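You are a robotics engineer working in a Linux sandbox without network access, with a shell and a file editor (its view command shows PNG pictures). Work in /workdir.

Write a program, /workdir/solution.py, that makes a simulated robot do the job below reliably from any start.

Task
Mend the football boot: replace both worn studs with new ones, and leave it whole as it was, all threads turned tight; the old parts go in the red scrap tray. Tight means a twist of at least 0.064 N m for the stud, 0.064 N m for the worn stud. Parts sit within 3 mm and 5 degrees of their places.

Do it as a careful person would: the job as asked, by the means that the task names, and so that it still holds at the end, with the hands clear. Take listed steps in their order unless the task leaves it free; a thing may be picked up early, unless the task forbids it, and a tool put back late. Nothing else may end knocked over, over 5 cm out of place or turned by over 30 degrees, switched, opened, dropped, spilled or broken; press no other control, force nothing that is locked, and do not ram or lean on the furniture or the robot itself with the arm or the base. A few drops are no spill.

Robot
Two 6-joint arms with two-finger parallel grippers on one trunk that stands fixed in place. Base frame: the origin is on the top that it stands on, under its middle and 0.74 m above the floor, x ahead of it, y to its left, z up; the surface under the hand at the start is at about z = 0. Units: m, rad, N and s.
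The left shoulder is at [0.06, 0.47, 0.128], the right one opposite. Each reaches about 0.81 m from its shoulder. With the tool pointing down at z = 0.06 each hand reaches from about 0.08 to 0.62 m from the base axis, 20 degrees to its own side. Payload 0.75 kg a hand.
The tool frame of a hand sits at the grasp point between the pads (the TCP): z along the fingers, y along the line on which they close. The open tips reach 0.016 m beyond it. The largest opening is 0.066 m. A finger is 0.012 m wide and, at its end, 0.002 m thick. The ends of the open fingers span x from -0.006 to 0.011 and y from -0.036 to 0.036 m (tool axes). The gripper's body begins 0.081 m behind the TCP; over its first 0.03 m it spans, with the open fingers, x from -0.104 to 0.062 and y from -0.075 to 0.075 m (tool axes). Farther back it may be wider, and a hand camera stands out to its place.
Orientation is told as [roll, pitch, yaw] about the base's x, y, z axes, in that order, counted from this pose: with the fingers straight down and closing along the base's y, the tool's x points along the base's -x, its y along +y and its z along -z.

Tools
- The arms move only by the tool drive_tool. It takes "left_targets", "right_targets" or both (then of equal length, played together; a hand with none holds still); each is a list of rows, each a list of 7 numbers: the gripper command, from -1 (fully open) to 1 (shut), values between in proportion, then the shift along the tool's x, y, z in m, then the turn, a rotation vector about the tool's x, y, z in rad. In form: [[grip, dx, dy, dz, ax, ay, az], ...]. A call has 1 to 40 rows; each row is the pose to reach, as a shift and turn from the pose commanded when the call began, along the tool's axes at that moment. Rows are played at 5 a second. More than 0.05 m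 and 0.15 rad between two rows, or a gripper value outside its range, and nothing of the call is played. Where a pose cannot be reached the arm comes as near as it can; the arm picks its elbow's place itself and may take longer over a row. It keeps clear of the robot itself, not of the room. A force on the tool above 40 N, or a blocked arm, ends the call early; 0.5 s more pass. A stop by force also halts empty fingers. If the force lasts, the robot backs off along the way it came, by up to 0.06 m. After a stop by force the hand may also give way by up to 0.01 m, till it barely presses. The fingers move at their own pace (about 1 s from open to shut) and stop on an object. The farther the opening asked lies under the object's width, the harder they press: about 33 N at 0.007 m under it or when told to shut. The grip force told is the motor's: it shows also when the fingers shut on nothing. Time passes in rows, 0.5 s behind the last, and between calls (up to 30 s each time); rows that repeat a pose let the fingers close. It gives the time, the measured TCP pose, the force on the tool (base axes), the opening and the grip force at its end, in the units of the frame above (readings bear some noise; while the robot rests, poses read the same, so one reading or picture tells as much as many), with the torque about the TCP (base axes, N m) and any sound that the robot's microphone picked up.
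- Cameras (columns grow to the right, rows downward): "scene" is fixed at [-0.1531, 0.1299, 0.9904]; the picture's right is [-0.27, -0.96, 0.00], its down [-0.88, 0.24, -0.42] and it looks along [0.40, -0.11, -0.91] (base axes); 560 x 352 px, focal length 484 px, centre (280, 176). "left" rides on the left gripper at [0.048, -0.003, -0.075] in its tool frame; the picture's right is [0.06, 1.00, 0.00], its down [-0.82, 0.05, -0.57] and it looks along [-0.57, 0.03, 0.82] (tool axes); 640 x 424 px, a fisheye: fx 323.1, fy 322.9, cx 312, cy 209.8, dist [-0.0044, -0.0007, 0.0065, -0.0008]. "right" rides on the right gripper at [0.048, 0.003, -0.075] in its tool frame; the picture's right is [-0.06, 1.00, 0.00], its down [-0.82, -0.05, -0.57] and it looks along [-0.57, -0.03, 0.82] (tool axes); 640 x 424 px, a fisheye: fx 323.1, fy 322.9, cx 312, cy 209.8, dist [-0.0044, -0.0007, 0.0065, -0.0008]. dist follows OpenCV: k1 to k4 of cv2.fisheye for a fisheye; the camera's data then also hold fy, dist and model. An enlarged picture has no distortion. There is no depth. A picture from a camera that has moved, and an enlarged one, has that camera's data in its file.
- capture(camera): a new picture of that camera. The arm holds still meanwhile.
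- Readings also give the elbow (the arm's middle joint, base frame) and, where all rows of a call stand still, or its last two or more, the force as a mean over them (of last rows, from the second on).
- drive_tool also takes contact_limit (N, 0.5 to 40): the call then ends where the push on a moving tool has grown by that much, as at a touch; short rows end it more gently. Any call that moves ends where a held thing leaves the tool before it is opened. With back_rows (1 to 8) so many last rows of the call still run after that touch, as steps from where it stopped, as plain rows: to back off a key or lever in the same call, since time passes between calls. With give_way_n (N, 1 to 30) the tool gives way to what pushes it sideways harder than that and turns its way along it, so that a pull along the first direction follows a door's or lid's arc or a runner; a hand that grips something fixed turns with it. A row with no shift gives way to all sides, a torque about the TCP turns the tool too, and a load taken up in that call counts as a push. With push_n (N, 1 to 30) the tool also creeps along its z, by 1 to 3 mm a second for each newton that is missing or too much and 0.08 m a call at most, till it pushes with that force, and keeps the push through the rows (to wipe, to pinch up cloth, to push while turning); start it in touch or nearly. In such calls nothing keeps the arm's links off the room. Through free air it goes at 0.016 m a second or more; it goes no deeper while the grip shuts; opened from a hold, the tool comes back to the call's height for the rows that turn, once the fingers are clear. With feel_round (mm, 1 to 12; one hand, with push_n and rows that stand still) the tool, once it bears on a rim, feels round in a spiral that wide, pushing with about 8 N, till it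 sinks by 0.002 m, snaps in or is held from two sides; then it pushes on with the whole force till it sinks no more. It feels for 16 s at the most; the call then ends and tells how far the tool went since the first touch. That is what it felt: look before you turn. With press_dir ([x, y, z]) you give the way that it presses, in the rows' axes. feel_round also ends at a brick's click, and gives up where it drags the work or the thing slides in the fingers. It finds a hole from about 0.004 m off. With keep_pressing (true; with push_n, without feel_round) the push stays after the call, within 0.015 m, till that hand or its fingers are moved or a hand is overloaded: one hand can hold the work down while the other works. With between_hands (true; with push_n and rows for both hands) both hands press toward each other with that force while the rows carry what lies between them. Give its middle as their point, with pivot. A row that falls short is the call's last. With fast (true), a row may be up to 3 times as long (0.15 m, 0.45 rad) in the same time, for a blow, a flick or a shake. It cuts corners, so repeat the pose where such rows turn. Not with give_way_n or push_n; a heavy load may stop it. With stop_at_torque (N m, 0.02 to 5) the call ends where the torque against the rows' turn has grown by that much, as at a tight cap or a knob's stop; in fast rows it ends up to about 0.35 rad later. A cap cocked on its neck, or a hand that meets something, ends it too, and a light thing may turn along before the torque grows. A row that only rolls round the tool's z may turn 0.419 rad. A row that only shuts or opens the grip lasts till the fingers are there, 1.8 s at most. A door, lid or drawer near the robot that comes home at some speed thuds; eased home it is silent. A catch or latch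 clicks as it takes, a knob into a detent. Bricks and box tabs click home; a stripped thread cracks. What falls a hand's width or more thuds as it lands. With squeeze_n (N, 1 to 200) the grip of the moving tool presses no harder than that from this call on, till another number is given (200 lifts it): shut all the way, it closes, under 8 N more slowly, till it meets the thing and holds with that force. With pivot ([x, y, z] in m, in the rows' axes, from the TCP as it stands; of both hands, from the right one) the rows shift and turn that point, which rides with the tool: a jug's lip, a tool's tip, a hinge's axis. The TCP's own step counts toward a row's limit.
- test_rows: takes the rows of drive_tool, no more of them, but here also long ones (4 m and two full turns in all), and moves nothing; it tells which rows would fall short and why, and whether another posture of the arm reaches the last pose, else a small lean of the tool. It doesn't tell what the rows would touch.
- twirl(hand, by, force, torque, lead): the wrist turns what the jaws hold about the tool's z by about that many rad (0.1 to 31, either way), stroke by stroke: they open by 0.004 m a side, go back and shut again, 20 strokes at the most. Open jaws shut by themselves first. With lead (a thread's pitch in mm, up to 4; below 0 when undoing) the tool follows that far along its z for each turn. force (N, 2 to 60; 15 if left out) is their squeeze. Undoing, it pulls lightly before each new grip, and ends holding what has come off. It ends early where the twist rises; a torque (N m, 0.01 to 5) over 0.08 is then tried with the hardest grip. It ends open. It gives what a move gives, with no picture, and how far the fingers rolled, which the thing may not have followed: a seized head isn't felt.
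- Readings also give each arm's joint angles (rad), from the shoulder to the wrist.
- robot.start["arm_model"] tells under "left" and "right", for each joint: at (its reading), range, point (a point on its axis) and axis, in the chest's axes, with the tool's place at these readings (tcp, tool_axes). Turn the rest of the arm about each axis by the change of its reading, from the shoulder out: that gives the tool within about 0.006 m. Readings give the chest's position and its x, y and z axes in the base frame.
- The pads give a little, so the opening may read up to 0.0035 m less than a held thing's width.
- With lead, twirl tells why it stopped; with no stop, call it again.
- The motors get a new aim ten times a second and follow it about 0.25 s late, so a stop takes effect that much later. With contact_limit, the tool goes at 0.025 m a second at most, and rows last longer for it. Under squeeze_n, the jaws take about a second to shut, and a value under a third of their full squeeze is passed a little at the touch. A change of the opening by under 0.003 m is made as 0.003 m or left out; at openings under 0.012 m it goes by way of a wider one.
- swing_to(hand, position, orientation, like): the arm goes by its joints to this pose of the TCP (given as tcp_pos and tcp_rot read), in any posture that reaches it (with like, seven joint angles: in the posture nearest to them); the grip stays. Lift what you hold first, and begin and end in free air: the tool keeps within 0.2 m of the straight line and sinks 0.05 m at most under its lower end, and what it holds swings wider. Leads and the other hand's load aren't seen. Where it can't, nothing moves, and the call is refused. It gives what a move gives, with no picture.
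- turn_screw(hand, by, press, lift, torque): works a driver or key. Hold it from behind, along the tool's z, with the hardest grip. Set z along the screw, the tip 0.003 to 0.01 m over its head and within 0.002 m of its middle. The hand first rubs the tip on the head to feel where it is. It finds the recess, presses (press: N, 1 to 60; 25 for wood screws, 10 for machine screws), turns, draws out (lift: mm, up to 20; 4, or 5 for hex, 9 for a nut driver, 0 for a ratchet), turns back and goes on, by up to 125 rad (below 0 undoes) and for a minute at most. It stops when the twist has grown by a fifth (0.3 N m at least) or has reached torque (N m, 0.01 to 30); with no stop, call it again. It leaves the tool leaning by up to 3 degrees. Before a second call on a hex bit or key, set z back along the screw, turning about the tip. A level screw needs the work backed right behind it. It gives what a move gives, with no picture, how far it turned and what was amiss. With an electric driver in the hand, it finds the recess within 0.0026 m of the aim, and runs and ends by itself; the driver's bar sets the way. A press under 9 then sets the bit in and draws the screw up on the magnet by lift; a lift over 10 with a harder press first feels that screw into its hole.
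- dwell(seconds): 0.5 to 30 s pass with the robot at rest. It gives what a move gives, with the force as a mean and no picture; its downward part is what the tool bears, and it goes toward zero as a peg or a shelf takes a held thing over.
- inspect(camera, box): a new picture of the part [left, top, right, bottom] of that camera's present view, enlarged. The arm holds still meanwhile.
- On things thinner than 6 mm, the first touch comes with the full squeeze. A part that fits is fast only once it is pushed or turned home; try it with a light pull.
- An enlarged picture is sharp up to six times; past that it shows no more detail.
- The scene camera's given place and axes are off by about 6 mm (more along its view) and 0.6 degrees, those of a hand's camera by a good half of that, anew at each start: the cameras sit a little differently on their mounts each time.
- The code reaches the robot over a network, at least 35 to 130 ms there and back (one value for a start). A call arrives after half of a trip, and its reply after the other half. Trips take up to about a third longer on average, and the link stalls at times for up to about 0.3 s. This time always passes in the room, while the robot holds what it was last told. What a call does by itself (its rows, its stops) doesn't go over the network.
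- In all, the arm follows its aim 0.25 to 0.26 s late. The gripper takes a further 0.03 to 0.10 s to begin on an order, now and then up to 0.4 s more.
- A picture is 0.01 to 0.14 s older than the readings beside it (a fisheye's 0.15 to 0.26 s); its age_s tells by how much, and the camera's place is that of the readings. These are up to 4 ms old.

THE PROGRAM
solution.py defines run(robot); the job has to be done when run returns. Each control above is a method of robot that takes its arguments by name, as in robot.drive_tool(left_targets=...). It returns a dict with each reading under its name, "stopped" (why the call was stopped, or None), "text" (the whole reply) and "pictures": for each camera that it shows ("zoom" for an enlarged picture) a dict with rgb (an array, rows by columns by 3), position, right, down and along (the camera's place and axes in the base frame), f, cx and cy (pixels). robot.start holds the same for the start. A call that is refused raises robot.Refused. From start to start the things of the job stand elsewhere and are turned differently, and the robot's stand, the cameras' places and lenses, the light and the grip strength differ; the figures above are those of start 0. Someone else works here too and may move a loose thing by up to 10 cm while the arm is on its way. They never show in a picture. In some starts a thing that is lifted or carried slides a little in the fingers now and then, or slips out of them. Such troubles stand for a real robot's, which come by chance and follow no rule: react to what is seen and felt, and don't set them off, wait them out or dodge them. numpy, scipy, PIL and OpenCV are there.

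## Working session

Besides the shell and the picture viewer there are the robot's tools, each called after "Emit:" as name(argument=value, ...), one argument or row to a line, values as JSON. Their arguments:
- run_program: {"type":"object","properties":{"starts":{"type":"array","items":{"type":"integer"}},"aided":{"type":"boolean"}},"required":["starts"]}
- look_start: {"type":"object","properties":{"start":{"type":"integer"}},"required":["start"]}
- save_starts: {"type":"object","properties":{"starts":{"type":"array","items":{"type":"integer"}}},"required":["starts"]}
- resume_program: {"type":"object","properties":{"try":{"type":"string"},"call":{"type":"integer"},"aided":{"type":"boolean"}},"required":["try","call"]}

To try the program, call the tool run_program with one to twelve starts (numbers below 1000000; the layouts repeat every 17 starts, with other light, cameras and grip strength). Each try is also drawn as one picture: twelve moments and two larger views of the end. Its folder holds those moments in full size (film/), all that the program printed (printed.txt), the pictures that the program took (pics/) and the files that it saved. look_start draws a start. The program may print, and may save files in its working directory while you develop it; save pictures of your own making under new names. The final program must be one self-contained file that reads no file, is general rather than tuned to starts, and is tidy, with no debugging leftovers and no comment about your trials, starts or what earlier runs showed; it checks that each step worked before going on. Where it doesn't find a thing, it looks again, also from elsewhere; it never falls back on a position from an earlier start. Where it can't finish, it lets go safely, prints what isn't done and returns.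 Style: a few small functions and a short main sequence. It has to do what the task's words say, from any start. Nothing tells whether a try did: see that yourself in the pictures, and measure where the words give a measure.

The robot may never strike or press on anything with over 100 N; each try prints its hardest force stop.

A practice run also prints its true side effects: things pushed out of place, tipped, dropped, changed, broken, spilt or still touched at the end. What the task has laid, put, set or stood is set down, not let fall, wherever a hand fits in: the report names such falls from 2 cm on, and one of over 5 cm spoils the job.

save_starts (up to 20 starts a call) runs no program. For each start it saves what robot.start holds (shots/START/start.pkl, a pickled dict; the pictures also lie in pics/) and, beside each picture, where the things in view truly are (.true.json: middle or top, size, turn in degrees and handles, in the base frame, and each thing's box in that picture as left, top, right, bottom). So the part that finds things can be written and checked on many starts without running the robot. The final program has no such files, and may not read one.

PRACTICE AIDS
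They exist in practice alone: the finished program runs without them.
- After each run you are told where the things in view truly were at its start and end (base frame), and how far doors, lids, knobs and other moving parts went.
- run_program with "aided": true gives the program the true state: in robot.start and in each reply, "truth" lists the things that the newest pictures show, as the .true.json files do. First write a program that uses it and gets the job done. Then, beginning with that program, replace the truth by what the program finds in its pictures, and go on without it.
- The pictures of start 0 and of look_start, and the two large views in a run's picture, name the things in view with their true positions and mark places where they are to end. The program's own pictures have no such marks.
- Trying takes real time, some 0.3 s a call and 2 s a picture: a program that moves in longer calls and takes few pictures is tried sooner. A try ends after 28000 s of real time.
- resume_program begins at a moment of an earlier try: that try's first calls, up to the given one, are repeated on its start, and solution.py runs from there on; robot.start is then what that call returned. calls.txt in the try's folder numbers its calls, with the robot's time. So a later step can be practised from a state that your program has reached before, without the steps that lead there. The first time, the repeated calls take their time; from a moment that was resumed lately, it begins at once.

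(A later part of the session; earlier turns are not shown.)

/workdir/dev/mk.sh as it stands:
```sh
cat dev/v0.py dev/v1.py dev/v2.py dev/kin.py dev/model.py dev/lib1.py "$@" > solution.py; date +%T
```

```bash
cd /workdir && for a in "5 33,44" "11 56,105" "16 53,85"; do set -- $a; echo == $1; sed -n "$2p" runs/022_start$1/log.txt | grep -v "level\|sockets\|withdrew\|find_\|settle\|spares\|fallen" | cut -c1-150; done; sed -n '88,95p' runs/022_start5/calls.txt | cut -c1-200
```

```text
== 5
[112 #77]    loose [ 337.1 -283.5   30.9] ax[-1.9 -1.1] yaw28.7 lean2 q0.83 moved[-0.3 -0.5  0.2] [('s', ([ 338., -287.,   37.]), -84.0, 0)]
[117 #80]    loose [ 337.  -284.4   30.9] ax[-1.9 -1.2] yaw28.5 lean2 q0.90 moved[-0.1 -0.9  0. ] [('s', ([ 338., -287.,   37.]), -84.0, 0)]
[126 #86]    shut 12.1 [2.1, 0.8, 0.2]
[127 #87]    picked, lifted [-0.3  0.2  9.8] op 12.1
[127 #87] == done fetch f[216  -1  74]-116/0 s[ 178 -427   -7]-111/1 s[ 191 -101  154]-116/0 s[197  24 154]-116/0 s[ 337 -287   46]-84/0 s[221  68 154
[134 #93]    held [-1.   0.1 19.2] ax[0.2 0.4] yaw-0.1 op12.1 q0.93 in boot [ 27.5   1.6 273.1] ax[ 0.3 -1.4] yaw90.5 [('s', ([205., -27., 279.]), -14
[139 #94]    !! drive_tool stopped in row 11 (right hand): the held thing left the tool; the commanded pose is now th ['heard: thud', 'stopped in row 
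[139 #94] ?? TROUBLE ('the right hand was stopped on its way',) f[216  -1  74]-116/0 s[ 302 -439   -7]-98/1 s[ 191 -101  154]-116/0 s[197  24 154]-116
== 11
[207 #132]    loose [ 358.2 -329.     6. ] ax[0.5 0.4] yaw0.6 lean1 q0.93 moved[ 0.2  0.  -0.1] [('s', ([ 358., -329.,   12.]), -178.0, 0)]
[212 #135]    shut 12.0 [-0.3, 0.3, 2.8]
[214 #136]    picked, lifted [0.7 0.2 9.4] op 12.0
[214 #136] == done fetch f[236 -15  74]-90/0 s[ 124 -374    8]40/105 s[ 258 -116  154]-90/0 s[208   0 154]-90/0 s[ 359 -329   21]-179/0 s[209  50 154]
[222 #142]    held [-0.1 -0.  21.5] ax[-0.2 -0. ] yaw0.3 op12.0 q0.94 in boot [ 29.9  -3.5 273.3] ax[ 0.2 -0.8] yaw90.2 [('s', ([233., -45., 279.]), -
[234 #148] == begin fetch
[254 #164]    loose [ 299.  -425.3   12.1] ax[54.8 -6.4] yaw-16.2 lean106 q0.82 moved[-2.8 -4.   1.8] [('s', ([ 309., -421.,    8.]), 59.0, 105)]
[270 #171]    loose [ 301.7 -423.5   11.1] ax[54.8 -5.8] yaw-15.5 lean106 q0.78 moved[ 2.7  1.9 -1. ] [('s', ([ 309., -421.,    8.]), 59.0, 105)]
[277 #176]    loose [ 302.  -422.9   10.9] ax[54.8 -5.7] yaw-15.4 lean106 q0.78 moved[ 0.3  0.6 -0.2] [('s', ([ 309., -421.,    8.]), 59.0, 105)]
[283 #180]    loose [ 302.4 -422.4   10.5] ax[54.8 -5.6] yaw2.8 lean106 q0.82 moved[ 0.4  0.5 -0.3] [('s', ([ 309., -421.,    8.]), 59.0, 105)]
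[289 #184]    shut 13.6 [0.5, -0.2, 1.6]
[290 #185]    picked, lifted [ 0.2 -0.5  9.1] op 13.6
[304 #195]    is_brown share 1.00
[309 #198]    !! drive_tool stopped in row 11 (right hand): the force on the tool changed by as much as was asked; the []
[310 #199]    !! drive_tool stopped in row 3 (right hand): the force on the tool changed by as much as was asked; the  []
[312 #200]    !! drive_tool stopped in row 3 (right hand): the force on the tool changed by as much as was asked; the  []
[313 #201]    released at [ 104.3 -179.5   55.4] ax[20.6 35.2] yaw59.6 F[0.3, 1.3, 1.8] stud lean 44
[316 #203]    set down [ 104.3 -182.    50.5] ax[20.2 34.9] yaw59.9
[329 #214]    loose [ 114.2 -177.2   42.3] ax[31.4 45.8] yaw63.6 lean104 q0.68 moved[-3.5 -1.2  2.2] [('s', ([ 115., -173.,   38.]), 123.0, 105)]
[349 #222]    loose [ 113.3 -178.1   40.7] ax[30.9 45.9] yaw-115.5 lean105 q0.91 moved[-0.9 -0.9 -1.6] [('s', ([ 115., -173.,   38.]), 123.0, 105)]
[356 #227]    loose [ 113.1 -177.8   40.3] ax[30.8 45.9] yaw-115.5 lean105 q0.90 moved[-0.2  0.3 -0.4] [('s', ([ 115., -173.,   38.]), 123.0, 105)]
[360 #230]    loose [ 112.8 -177.9   40.1] ax[30.7 46. ] yaw-115.3 lean105 q0.94 moved[-0.3 -0.1 -0.2] [('s', ([ 115., -173.,   38.]), 123.0, 105)]
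[369 #237]    shut 13.6 [0.5, 2.0, 3.9]
[370 #238]    picked, lifted [-0.4  0.5  9.1] op 13.6
[379 #241]    !! drive_tool stopped in row 11 (right hand): the held thing left the tool; the commanded pose is now th ['heard: thud', 'stopped in row
[379 #241] ?? TROUBLE ('the right hand was stopped on its way',) f[236 -15  74]-90/0 s[ 124 -374    8]40/105 s[ 258 -116  154]-90/0 s[208   0 154]-90/
== 16
[186 #123]    loose [ 186.3 -186.     8.5] ax[-41.6 -36.4] yaw-130.6 lean105 q0.82 moved[-0.4  1.9 -1.7] [('s', ([ 187., -195.,    8.]), 111.0, 105)]
[202 #131]    loose [ 186.5 -194.5    6.9] ax[-42.9 -35.1] yaw47.1 lean105 q0.84 moved[ 0.  -8.3 -1.5] [('s', ([ 187., -195.,    8.]), 111.0, 105)]
[209 #135]    loose [ 188.2 -193.7    7.2] ax[-43.  -34.8] yaw46.8 lean105 q0.88 moved[1.7 0.8 0.3] [('s', ([ 187., -195.,    8.]), 111.0, 105)]
[212 #138]    loose [ 189.2 -193.     7.2] ax[-43.1 -34.7] yaw46.6 lean105 q0.90 moved[ 1.   0.7 -0.1] [('s', ([ 187., -195.,    8.]), 111.0, 105)]
[217 #140]    shut 13.7 [-0.5, 0.6, 5.0]
[218 #141]    picked, lifted [ 1.6  0.9 11.4] op 13.7
[222 #143]    !! drive_tool stopped in row 4 (right hand): the held thing left the tool; the commanded pose is now the ['heard: thud', 'stopped in row
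[222 #143] ?? TROUBLE ('the right hand was stopped on its way',) f[371  52  74]-65/0 s[ 247 -509   20]-19/124 s[432 -31 154]-65/0 s[339  54 154]-65/0 
[227 #147]    released at [ 221.9 -286.4  251.6] ax[8.9 7.5] yaw26.4 F[0.8, 0.6, -0.2] stud lean 100
[227 #147] == begin fetch
[245 #162]    loose [ 210.5 -469.1   10.4] ax[55.6 -1.2] yaw4.4 lean104 q0.83 moved[-3.2 -3.2  0.3] [('s', ([ 213., -493.,    8.]), -89.0, 105)]
[257 #167]    loose [ 204.8 -479.9    8. ] ax[55.4 -3.9] yaw2.3 lean104 q0.80 moved[ -5.8 -11.1  -2.4] [('s', ([ 213., -493.,    8.]), -89.0, 105)]
[263 #171]    loose [ 205.9 -482.9    8.3] ax[55.4 -4.4] yaw1.8 lean104 q0.81 moved[ 1.1 -3.   0.4] [('s', ([ 213., -493.,    8.]), -89.0, 105)]
[267 #174]    loose [ 206.  -484.9    8.6] ax[55.4 -4.6] yaw1.6 lean104 q0.74 moved[ 0.1 -2.   0.3] [('s', ([ 213., -493.,    8.]), -89.0, 105)]
[278 #183]    shut 13.8 [-5.4, 1.5, 11.6]
[279 #184]    picked, lifted [ 4.9 -1.7  9. ] op 13.8
[284 #188]    !! drive_tool stopped in row 6 (right hand): the held thing left the tool; the commanded pose is now the ['heard: thud', 'stopped in row
[284 #188] ?? TROUBLE ('the right hand was stopped on its way',) f[371  52  74]-65/0 s[ 545 -331   11]-20/94 s[432 -31 154]-65/0 s[339  54 154]-65/0 s
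88 128.7 s drive_tool
89 131.3 s drive_tool
90 132.3 s dwell
91 132.4 s capture
92 134.4 s dwell
93 134.4 s inspect
94 139.0 s drive_tool
```

```bash
cd /workdir && for s in 2 6; do echo == $s; grep "released\|set down\|shut\|loose\|held" runs/022_start$s/log.txt | awk '/loose/{l=$0;n++; if(n==1)print; next}{n=0; print}' | cut -c1-170 | tail -n +7; done; grep -h "fit failed" runs/022*/log.txt; grep -c "fallen \[\]" runs/022*/log.txt
```

```text
== 2
[165 #114]    loose [ 238.9 -351.9   13. ] ax[ 40.9 -37.5] yaw-33.9 lean104 q0.76 moved[-2.5 -2.2  2.9] [('s', ([ 243., -355.,    8.]), 49.0, 105)]
[205 #136]    shut 13.8 [-1.9, -0.6, 0.5]
[229 #153]    released at [ 244.9 -263.5   52.8] ax[ 1.1 41.2] yaw89.4 F[2.5, 2.5, 1.9] stud lean 44
[232 #155]    set down [ 242.9 -266.    52. ] ax[ 0.4 40.7] yaw89.9
[244 #164]    loose [ 249.8 -263.7   38.4] ax[-20.3  24.5] yaw112.6 lean34 q0.81 moved[-2.5  2.1  5.3] [('s', ([ 246., -263.,   41.]), 175.0, 33)]
[275 #181]    shut 12.0 [-0.3, -0.2, -0.6]
[285 #188]    held [ 8.7  0.3 20.1] ax[-28.1  -0.7] yaw2.2 op12.0 q0.88 in boot [ 29.   -6.7 275.8] ax[ 0.8 27.3] yaw87.7 [('s', ([217., -29., 281.]), 90.0, 29)]
[315 #210]    loose [ 403.7 -295.    13.7] ax[-44.4 -33.2] yaw-152.6 lean105 q0.84 moved[-3.3 -2.8  3.6] [('s', ([ 399., -297.,    8.]), -30.0, 105)]
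[348 #231]    shut 13.8 [-0.2, -0.1, 7.4]
[369 #246]    released at [ 246.9 -258.5   51.2] ax[-21.6 -34.5] yaw57.9 F[0.2, 0.6, 1.9] stud lean 45
[371 #248]    set down [ 245.5 -259.3   48.6] ax[-21.9 -34.3] yaw57.7
[382 #257]    loose [ 247.6 -259.3   38.5] ax[-18.2 -24.9] yaw-143.6 lean33 q0.88 moved[-2.6 -0.8  5.5] [('s', ([ 244., -264.,   41.]), -81.0, 33)]
[417 #279]    shut 12.3 [0.9, 1.3, 0.9]
[428 #286]    held [11.3  0.3 21.1] ax[-27.6   0.1] yaw0.9 op12.3 q0.86 in boot [ 31.7  -8.7 274.7] ax[ 0.3 27. ] yaw88.5 [('s', ([216., -32., 280.]), 28.0, 28)]
== 6
[169 #114]    loose [ 188.1 -374.    11.7] ax[-45.5  31.3] yaw137.0 lean106 q0.81 moved[-3.1 -2.5  1.4] [('s', ([ 179., -363.,    8.]), -123.0, 105)]
[203 #133]    shut 13.8 [0.3, 0.1, 7.8]
[228 #151]    released at [ 314.4 -250.4   51.1] ax[-22.7 -33.1] yaw55.3 F[-0.6, -0.6, 0.9] stud lean 45
[230 #153]    set down [ 313.1 -250.8   47.9] ax[-22.9 -33.3] yaw55.5
[241 #162]    loose [ 315.3 -254.8   35.9] ax[ -5.8 -29.6] yaw-162.9 lean32 q0.94 moved[-1.1 -2.   2.9] [('s', ([ 313., -254.,   41.]), -41.0, 33)]
[274 #179]    shut 12.3 [1.4, 1.6, 0.0]
[284 #186]    held [ 7.5  0.6 20.8] ax[-27.7  -2.8] yaw-0.9 op12.3 q0.92 in boot [ 30.5  -8.7 273. ] ax[ 3.2 27.1] yaw90.8 [('s', ([188., -38., 278.]), 63.0, 28)]
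[313 #207]    loose [ 285.5 -457.3   10.4] ax[-53.3  15.6] yaw170.4 lean104 q0.80 moved[-2.6 -1.5  0.3] [('s', ([ 282., -447.,    8.]), -107.0, 105)]
[343 #224]    shut 13.7 [-2.4, -2.3, 9.3]
[364 #240]    released at [ 314.2 -252.9   51.7] ax[-23.1 -32.9] yaw55.0 F[-2.5, -1.8, 0.7] stud lean 44
[367 #242]    set down [ 315.2 -252.    48. ] ax[-23.1 -32.6] yaw54.8
[378 #251]    loose [ 311.6 -256.7   35.5] ax[-20.8 -21.8] yaw-159.1 lean32 q0.84 moved[-1.8 -1.1  2.5] [('s', ([ 308., -256.,   41.]), -42.0, 33)]
[407 #268]    shut 12.2 [0.1, 0.8, 0.2]
[417 #275]    held [ 7.1  0.6 21.7] ax[-28.6  -0.8] yaw0.1 op12.2 q0.91 in boot [ 29.5  -7.8 272.6] ax[ 1.5 27.6] yaw89.5 [('s', ([189., -37., 278.]), 61.0, 29)]
[46 #35] ?  stud fit failed, share 0.25 reach 0.0090 n9
[55 #37] ?  stud fit failed, share 0.35 reach 0.0120 n9
runs/022_start11/log.txt:36
runs/022_start16/log.txt:22
runs/022_start2/log.txt:0
runs/022_start5/log.txt:0
runs/022_start6/log.txt:0
runs/022_start7/log.txt:10
```

```bash
cd /workdir && wc -l src/*.py && cat src/mk.sh && cat src/a_base.py
```

```text
  149 src/a_base.py
  306 src/b_see.py
  276 src/c_hand.py
  378 src/d_job.py
   79 src/z_dbg.py
 1188 total
cd /workdir; cat src/a_base.py src/b_see.py src/c_hand.py src/d_job.py "$@" > solution.py; python3 -c "import solution"; date +%T
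"""Mends a football boot: the worn studs go into the scrap tray, new ones are screwed in tight.

The boot stands sole up. The left hand serves the tray, the right hand serves the block of
new studs, and the hand that is nearer to a socket does the turning there. The arms' readings
are too rough for such small parts, so each hand corrects them by what its own camera sees.
"""
from contextlib import suppress

import cv2
import numpy as np
from numpy.linalg import inv, norm, solve
from scipy.optimize import least_squares
from scipy.spatial.transform import Rotation

X, Y, Z = np.eye(3)

# The boot's frame lies on the table, with x towards the heel. Each socket sits in a white boss.
SOLE = 0.148
SOCKETS = np.array([[0.101, 0.021, SOLE], [0.101, -0.021, SOLE], [-0.015, 0.028, SOLE],
                    [-0.015, -0.028, SOLE], [-0.065, 0.028, SOLE], [-0.065, -0.026, SOLE]])
BOSS_RADIUS, BOSS_HEIGHT = 0.013, 0.0056
BOOT_SPINE, BOOT_RADIUS = 0.085, 0.05
BLOCK_SIZE = np.array([0.11, 0.07, 0.03])
TRAY_SIZE = np.array([0.11, 0.09, 0.025])
TRAY_FLOOR = 0.004

# A stud's frame lies under its flange, with z along its axis and x through a face of its hexagon.
NEW, WORN = 0.018, 0.0145  # how high each kind stands
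MIDDLE = 0.0065 * Z
SHANK = 0.005
PITCH = 0.0008
FACE = np.pi / 3
STROKE = 2 * FACE

PADS = 0.0115 * Z  # where the fingertips hold a stud, in the tool's frame
GAPE = 0.028  # the opening that fits round a stud
TILTS = np.radians([0, 20, 30, 40])  # grips that can set a stud on a socket
SIDEWAYS = np.radians([-90, 90])  # grips for a stud that lies on its side
TRANSIT = 0.23  # the height at which a hand clears everything, also with a stud in it
WALL_AHEAD, WALL_LEFT = 0.52, 0.485  # how far the gripper and the elbow may go
PLAY = np.array([0.003, 0.017, 0.009, 0.004, 0.004, 0.0001])  # how far friction holds each joint back


class Trouble(Exception):
    """A step could not be done."""


# ---------------------------------------------------------------- geometry

def pose(place=(0, 0, 0), turn=(0, 0, 0)):
    """The 4 x 4 pose, or stack of poses, with this place and rotation vector."""
    result = np.tile(np.eye(4), np.broadcast(place, turn).shape[:-1] + (1, 1))
    result[..., :3, :3] = Rotation.from_rotvec(turn).as_matrix()
    result[..., :3, 3] = place
    return result


def origin(frame):
    return frame[:3, 3]


def heading(frame):
    return np.arctan2(-frame[0, 1], frame[1, 1])


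def leaning(frame):
    return np.arctan2(norm(frame[:2, 2]), frame[2, 2])


def moved(frame, shift=(0, 0, 0), turn=(0, 0, 0), pivot=None):
    """The frame turned about a pivot (its own origin if none is given), then shifted."""
    pivot = origin(frame) if pivot is None else pivot
    return pose(pivot + shift, turn) @ pose(-pivot) @ frame


def placed(frame, points):
    """Points of a frame, or of each of a stack of frames, in the frame's parent."""
    return points @ np.swapaxes(frame[..., :3, :3], -1, -2) + frame[..., None, :3, 3]


def turn_between(first, second):
    """The rotation vector, in base axes, that takes one pose's axes to another's."""
    return Rotation.from_matrix(second[:3, :3] @ first[:3, :3].T).as_rotvec()


def gap_between(first, second):
    """The shift and the turn that take one pose to another."""
    return np.r_[origin(second) - origin(first), turn_between(first, second)]


def unit(vectors):
    return vectors / (norm(vectors, axis=-1, keepdims=True) + 1e-12)


def wrap(angle, period=2 * np.pi):
    return (angle + period / 2) % period - period / 2


def grid(*axes):
    """All combinations of these coordinates, one to a row."""
    return np.stack(np.meshgrid(*axes, indexing="ij"), -1).reshape(-1, len(axes))


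def circle(radius, height, count):
    """Points on a level circle about the z axis, and their outward directions."""
    angles = np.arange(count) * 2 * np.pi / count
    outward = np.stack([np.cos(angles), np.sin(angles), 0 * angles], 1)
    return radius * outward + height * Z, outward


# The outer corners of the gripper's body and of its fingertips, in the tool's frame.
GRIPPER = np.vstack([grid([-0.03, 0.03], [-0.075, -0.04, 0.04, 0.075], [-0.081, -0.111]),
                     grid([-0.115, -0.07], [-0.025, 0.025], [-0.081, -0.111]),
                     grid([0.062], [-0.012, 0.012], [-0.062, -0.111])])
FINGERTIPS = grid([-0.005, 0.0082], [-GAPE / 2, GAPE / 2], [0.0155])


def grasp(tilt=0):
    """The tool's pose in the frame of a stud that it holds, with the camera on the -x side and
    the wrist tilted that way. The fingertips stay clear of the flange."""
    tool = pose(turn=(np.pi - tilt) * Y) @ pose(-PADS - 0.006 * np.sin(tilt) * X)
    return moved(tool, (0.005 - placed(tool, FINGERTIPS)[:, 2].min()) * Z)


def tipped(lean, yaw=0):
    """The frame of a stud that rests on a surface, leaning this far, in the surface's frame."""
    return pose(0.002 * Z, yaw * Z) @ pose(MIDDLE, lean * Y) @ pose(-MIDDLE)


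# A loose stud comes to rest upright, on its shank and its flange, or on its flange and its side.
RESTS = np.array([tipped(lean, 2 * np.pi * k / count)
                  for lean, count in ((0, 1), (0.6, 24), (1.83, 36)) for k in range(count)])


def mouth(index):
    """The frame, in the boot's, of a stud that stands loose on a socket."""
    return pose(SOCKETS[index] + SHANK * Z)


def raised(seat):
    """How high a stud stands above the sole, given its seat: its frame in the boot's."""
    return seat[2, 3] - SOLE


def astray(seat, index):
    """Whether a stud stands beside a socket rather than in it."""
    return norm((origin(seat) - SOCKETS[index])[:2]) > 0.0012
```

```bash
cd /workdir && cat src/b_see.py
```

```text
# ---------------------------------------------------------------- pictures

class View:
    """A picture with the pose and lens of its camera."""

    def __init__(self, picture):
        self.rgb = np.asarray(picture["rgb"], np.float32)
        axes = np.transpose([picture["right"], picture["down"], picture["along"]])
        self.pose = pose(picture["position"], Rotation.from_matrix(axes).as_rotvec())
        self.focal = np.array([picture["f"], picture.get("fy", picture["f"])])
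        self.centre = np.array([picture["cx"], picture["cy"]]) - 0.5
        self.dist = picture["dist"] if picture.get("model") == "fisheye" else None

    def project(self, points):
        local = (points - origin(self.pose)) @ self.pose[:3, :3]
        if self.dist is None:
            scale = 1 / np.maximum(local[..., 2], 1e-6)
        else:
            radius = np.hypot(local[..., 0], local[..., 1]) + 1e-12
            angle = np.arctan2(radius, local[..., 2])
            scale = angle * np.polyval([*self.dist[::-1], 1], angle ** 2) / radius
        return local[..., :2] * scale[..., None] * self.focal + self.centre

    def colours(self, points):
        return sample(self.rgb, self.project(points))

    def edges(self, frame, points, tangents):
        """Where edges of a frame lie in the picture, and their normals there."""
        pixels = self.project(placed(frame, points))
        along = self.project(placed(frame, points + 1e-4 * tangents)) - pixels
        return pixels, unit(along)[..., ::-1] * [-1, 1]


def blurred(image, sigma):
    return cv2.GaussianBlur(image, (0, 0), sigma)


def sample(image, pixels, border=cv2.BORDER_CONSTANT):
    rows = pixels.reshape(-1, pixels.shape[-2], 2).astype(np.float32)
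    parts = [cv2.remap(image, rows[i:i + 30000], None, cv2.INTER_LINEAR, borderMode=border)
             for i in range(0, len(rows), 30000)]
    return np.concatenate(parts).reshape(pixels.shape[:-1] + image.shape[2:])


def hues(colours):
    """How much red exceeds green, and green exceeds blue, whatever the brightness."""
    red, green, blue = np.moveaxis(colours / (colours.sum(-1, keepdims=True) + 30), -1, 0)
    return red - green, green - blue


def is_brown(colours):
    orange, yellow = hues(colours)
    return (orange + yellow > 0.12) & (yellow > 0.4 * orange) & (orange > 0.3 * yellow)


def is_red(colours):
    orange, yellow = hues(colours)
    return (orange > 0.18) & (yellow < 0.25 * orange)


# ---------------------------------------------------------------- finding things roughly

CELL = 0.002
TABLE = grid(np.arange(-50, 330), np.arange(-280, 280), [0]).reshape(380, 560, 3) * CELL


def overhead(view, height):
    """The picture redrawn from straight above, true to scale for things at this height."""
    return view.colours(TABLE + height * Z)


def ring_mean(image, inner, outer):
    steps = np.arange(-round(outer / CELL), round(outer / CELL) + 1) * CELL
    radius = np.hypot(steps, steps[:, None])
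    kernel = np.float32((radius >= inner) & (radius <= outer))
    return cv2.filter2D(np.float32(image), -1, kernel / kernel.sum())


def find_boot(view):
    """The boot's frame, from the pattern of white bosses on its dark sole; None if not seen."""
    light = np.log(overhead(view, SOLE).max(2) + 15)
    spots = ring_mean(light, 0, 0.011) - np.log(ring_mean(np.exp(3 * light), 0.016, 0.02)) / 3
    spots = np.pad(np.clip(spots, -0.3, 0.7), 60)
    best, boot = 1.5, None
    for yaw in np.radians(np.arange(0, 360, 1.5)):
        cells = np.round(placed(pose(turn=yaw * Z), SOCKETS)[:, :2] / CELL).astype(int) + 60
        score = sum(spots[i:i + light.shape[0], j:j + light.shape[1]] for i, j in cells)
        if score.max() > best:
            best, boot = score.max(), pose(TABLE.reshape(-1, 3)[score.argmax()], yaw * Z)
    return boot


def studs_on(view, boot):
    """What stands in each socket: WORN, NEW or None."""
    def ring(radius, height):
        return view.colours(placed(boot @ pose(SOCKETS), circle(radius, height, 12)[0]))

    brownness = sum(hues(ring(0.003, 0.008).mean(1)))
    worn = brownness > np.median(brownness) + 0.12
    empty = ring(0.001, 0).max(2).mean(1) < 0.6 * ring(0.0065, 0).max(2).min(1)
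    return [WORN if brown else None if hole else NEW for brown, hole in zip(worn, empty)]


def find_box(mask, size):
    """The frame of the patch in a mask from above that is most like a box of this size."""
    mask = cv2.morphologyEx(np.uint8(mask), cv2.MORPH_OPEN, np.ones((3, 3)))
    best, box = 0.05, None
    for outline in cv2.findContours(mask, cv2.RETR_EXTERNAL, cv2.CHAIN_APPROX_SIMPLE)[0]:
        points = TABLE[outline[:, 0, 1], outline[:, 0, 0], :2]
        middle, sides, angle = cv2.minAreaRect(np.float32(points))
        excess = np.sort(sides)[::-1] - size[:2]
        if np.abs(excess).sum() < best and excess.min() > -0.015:
            yaw = np.radians(angle + 90 * (sides[1] > sides[0]))
            best, box = np.abs(excess).sum(), pose([*middle, 0], yaw * Z)
    return box


def find_tray(view):
    return find_box(is_red(overhead(view, 0.7 * TRAY_SIZE[2])), TRAY_SIZE)


def find_block(view):
    return find_box(is_brown(overhead(view, BLOCK_SIZE[2])), BLOCK_SIZE)


def peaks(score, least, spacing):
    """The places of the highest scores from above, best first and no nearer than this spacing."""
    places = []
    while score.max() > least:
        best = TABLE.reshape(-1, 3)[score.argmax()]
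        distance = norm(TABLE - best, axis=2)
        places.append(TABLE[(distance < spacing / 2) & (score > 0.85 * score.max())].mean(0))
        score = score * (distance > spacing)
    return places


def within(frame, size, margin):
    return (np.abs(placed(inv(frame), TABLE))[..., :2] < size[:2] / 2 - margin).all(2)


def studs_in(view, tray):
    """The places of the worn studs that lie in the tray."""
    brown = is_brown(overhead(view, TRAY_FLOOR + 0.008))
    return peaks(ring_mean(brown, 0, 0.006) * within(tray, TRAY_SIZE, 0.005), 0.55, 0.015)


def studs_at(view, block):
    """The spots on the block where new studs are."""
    image = overhead(view, BLOCK_SIZE[2] + 0.006)
    metal = ring_mean(~is_brown(image) & (image.max(2) > 40), 0, 0.009) * within(block, BLOCK_SIZE, 0.016)
    return [pose(place + BLOCK_SIZE[2] * Z) for place in peaks(metal, 0.3, 0.025)]


def studs_fallen(view, top):
    """The spots on the bare table where something like a stud of this kind lies."""
    image = overhead(view, 0.008)
    edges = cv2.morphologyEx(np.log(image + 20), cv2.MORPH_GRADIENT, np.ones((2, 2))).max(2) > 0.15
    patches = cv2.morphologyEx(np.uint8(edges), cv2.MORPH_CLOSE, np.ones((3, 3)))
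    shade, brown = image.min(2), is_brown(image)
    bare = ring_mean((shade > 0.4 * np.percentile(shade[shade > 0], 75)) & ~brown, 0.015, 0.021) > 0.8
    fitting = bare & ((ring_mean(brown, 0, 0.008) > 0.3) == (top == WORN))
    sizes, middles = cv2.connectedComponentsWithStats(patches)[2:]
    return [pose(TABLE[i, j]) for (*_, width, length, area), (j, i) in zip(sizes, middles.astype(int))
            if area > 65 and max(width, length) < 20 and fitting[i, j]]


# ---------------------------------------------------------------- measuring things closely

def refine(view, frame, outline, strength, spans, firmness):
    """Snaps a frame's outline to the picture's edges, looking as far as each span (pixels) in
    turn. Gives the frame, the outline's points, and which of them lie on an edge."""
    expected = frame
    for span in spans:
        points, tangents = outline(frame)
        pixels, normals = view.edges(frame, points, tangents)
        steps = np.arange(-span, span + 0.1, 0.25)
        profile = strength(pixels[:, None] + steps[:, None] * normals[:, None], normals[:, None])
        peak, height = steps[profile.argmax(1), None], profile.max(1, keepdims=True)
        crest = np.maximum(profile - 0.7 * height, 0) * (np.abs(steps - peak) < 1.5) + 1e-9
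        targets = pixels + normals * (crest @ steps / crest.sum(1))[:, None]
        weights = ((np.abs(peak) < span) * (height > 2) * np.sqrt(np.minimum(height / 8, 1)))[:, 0]

        def misfit(change):
            trial = moved(frame, change[:3] * 1e-3, change[3:] * 1e-2, origin(view.pose))
            gaps = ((view.project(placed(trial, points)) - targets) * normals).sum(1) * weights
            soft = span / 5 * np.sign(gaps) * np.sqrt(np.log1p((5 * gaps / span) ** 2))
            return np.r_[soft, 0.01 * change[:3], firmness * turn_between(expected, trial)]

        result = least_squares(misfit, np.zeros(6), method="lm")
        frame = moved(frame, result.x[:3] * 1e-3, result.x[3:] * 1e-2, origin(view.pose))
    return frame, points, (weights > 0) & (np.abs(result.fun[:-6]) < 0.2 * span)


def seek_boot(view, boot):
    """The frame near a rough one at which the white bosses best fit the picture."""
    white = blurred(view.rgb.min(2), 2)
    rings = np.array([circle(0.011, -0.003, 12)[0], circle(0.017, -0.006, 12)[0]])
    points = (SOCKETS[:, None, None] + rings).reshape(-1, 3)
    spread = np.array([0.012, 0.012, 0.008, 0.05, 0.05, 0.05])
    random, middle, cloud = np.random.default_rng(0), np.zeros(6), np.diag(spread ** 2)
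    for _ in range(8):
        tries = random.multivariate_normal(middle, cloud, 2000)
        frames = moved(boot, tries[:, :3], tries[:, 3:], origin(view.pose))
        shades = sample(white, view.project(placed(frames, points)), cv2.BORDER_REPLICATE)
        inner, outer = shades.reshape(-1, len(SOCKETS), 2, 12).mean(3).T
        score = norm(np.maximum(inner - outer, 0), axis=0) - 0.5 * ((tries / spread) ** 2).sum(1)
        best = tries[score.argsort()[-40:]]
        middle, cloud = best.mean(0), 1.3 * np.cov(best.T)
    return moved(boot, middle[:3], middle[3:], origin(view.pose))


def fit_boot(view, boot, firmness):
    """The boot's frame from the rims of its bosses, and how many bosses bear it out."""
    white = blurred(view.rgb.min(2), 0.6)
    rim, outward = circle(BOSS_RADIUS, -BOSS_HEIGHT, 72)
    points, outward = (SOCKETS[:, None] + rim).reshape(-1, 3), np.tile(outward, (len(SOCKETS), 1))

    def outline(frame):
        sight = unit(origin(inv(frame) @ view.pose) - points)
        seen = (sight * (outward + 0.45 * Z)).sum(1) > 0.09
        return points[seen], np.cross(Z, outward[seen])

    def strength(pixels, normals):
        deep, inner, outer, far = (sample(white, pixels + k * normals) for k in (-3, -0.5, 0.5, 3))
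        return np.maximum(inner - outer, 0) * (far < 0.6 * deep) * (far > 0) * (deep - far > 25)

    boot, points, matched = refine(view, boot, outline, strength, (9, 6, 4, 3, 2.5), firmness)
    counts = (norm(points[matched, None] - SOCKETS, axis=2) < 0.02).sum(0)
    return boot, int((counts >= 12).sum())


def stud_outline(eye, top):
    """Points and tangents of the edges of a stud that show from an eye in the stud's frame."""
    toward, above = unit(eye * [1, 1, 0]), unit(eye)[2]
    parts = []
    for radius, height, count, facing in ((0.0036, top, 36, -2 if above > 0.3 else -4 * above),
                                          (0.0092, 0.0018, 80, 0), (0.0092, 0, 80, min(0.5, 2 * above))):
        rim, outward = circle(radius, height, count)
        seen = outward @ toward > facing
        parts.append((rim[seen], np.cross(Z, outward[seen])))
    spread = np.linspace(-0.4, 0.4, 6)[:, None]
    faces, corners = circle(1, 0, 12)[0].reshape(6, 2, 3).swapaxes(0, 1)
    for face, corner in zip(faces, corners):
        along = np.tile(np.cross(Z, face), (6, 1))
        for height in (0.003, 0.0115) if above > -0.4 else (0.0115,):
            if face @ toward > 0.35 or (0 < top - height < 0.005 and above > 0.3):
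                parts.append((0.0065 * face + 0.0075 * spread * along + height * Z, along))
        if corner @ toward > (0.3 if above > 0.3 else -0.4):
            parts.append((0.0075 * corner + (0.00725 + 0.0085 * spread) * Z, np.tile(Z, (6, 1))))
    return [np.concatenate(part) for part in zip(*parts)]


def contrast(view, sigma):
    """A function that tells how sharply the colour changes across given normals at given pixels."""
    down, right = np.gradient(blurred(view.rgb, sigma) * sigma, axis=(0, 1))
    return lambda pixels, normals: norm(sample(right, pixels) * normals[..., :1]
                                        + sample(down, pixels) * normals[..., 1:], axis=-1)


def fit_stud(view, guesses, top, reach, hand=None):
    """A stud's frame, from guesses at how it stands that may be this far off, and spun any way;
    None if it doesn't show clearly. If a hand holds it, only the slot between the fingers counts."""
    rough, sharp = contrast(view, 3), contrast(view, 1.3)

    def outline(frame):
        points, tangents = stud_outline(origin(inv(frame) @ view.pose), top)
        if hand is None:
            return points, tangents
        clear = np.abs(placed(inv(hand.pose) @ frame, points)[:, 1]) < 0.0055
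        return points[clear], tangents[clear]

    def ranked(frames, across):
        shifts, results = grid(across, across) @ view.pose[:3, :2].T, []
        for frame in frames:
            points, tangents = outline(frame)
            pixels = view.project(placed(frame, points) + shifts[:, None])
            score = np.sqrt(rough(pixels, view.edges(frame, points, tangents)[1])).mean(1)
            crests = score * (score == cv2.dilate(score.reshape(len(across), -1), np.ones((3, 3))).ravel())
            results += [(score[k], moved(frame, shifts[k])) for k in crests.argsort()[-3:]]
        return [frame for _, frame in sorted(results, key=lambda result: -result[0])]

    best, found = 0.55, None
    for stud in ranked(guesses, np.arange(-reach, reach, 0.0003))[:10]:
        spun = 0
        for spans in ((12, 7), (7, 4, 3, 3)):
            turned = ranked(stud @ pose(turn=grid([0], [0], np.arange(-6, 6) * FACE / 12 - spun)), [0])[0]
            spun += heading(inv(stud) @ turned)
            stud, _, matched = refine(view, turned, outline, sharp, spans, 2)
        if matched.mean() > best:
            best, found = matched.mean(), stud
    return found


def fingertip(view, side):
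    """The pixels of the two inner corners of a dark fingertip in an enlarged picture of it."""
    shade = np.uint8(blurred(view.rgb.max(2), 1))
    dark = cv2.threshold(shade, 0, 1, cv2.THRESH_BINARY_INV + cv2.THRESH_OTSU)[1]
    outlines = cv2.findContours(dark, cv2.RETR_EXTERNAL, cv2.CHAIN_APPROX_NONE)[0]
    edge = max(outlines, key=cv2.contourArea)[:, 0].astype(float)
    near = edge[np.argmax(edge @ [0.6 * side, -0.8])]
    offset = (edge[edge[:, 1] < len(shade) - 2] - near) * [side, 1]
    flank = offset[(offset[:, 1] >= 0) & (offset[:, 1] < 250) & (offset[:, 0] > -130)]
    end = flank[flank[:, 1].argmax()]
    return near, near + flank[np.argmax(flank @ [end[1], -end[0]])] * [side, 1]
```

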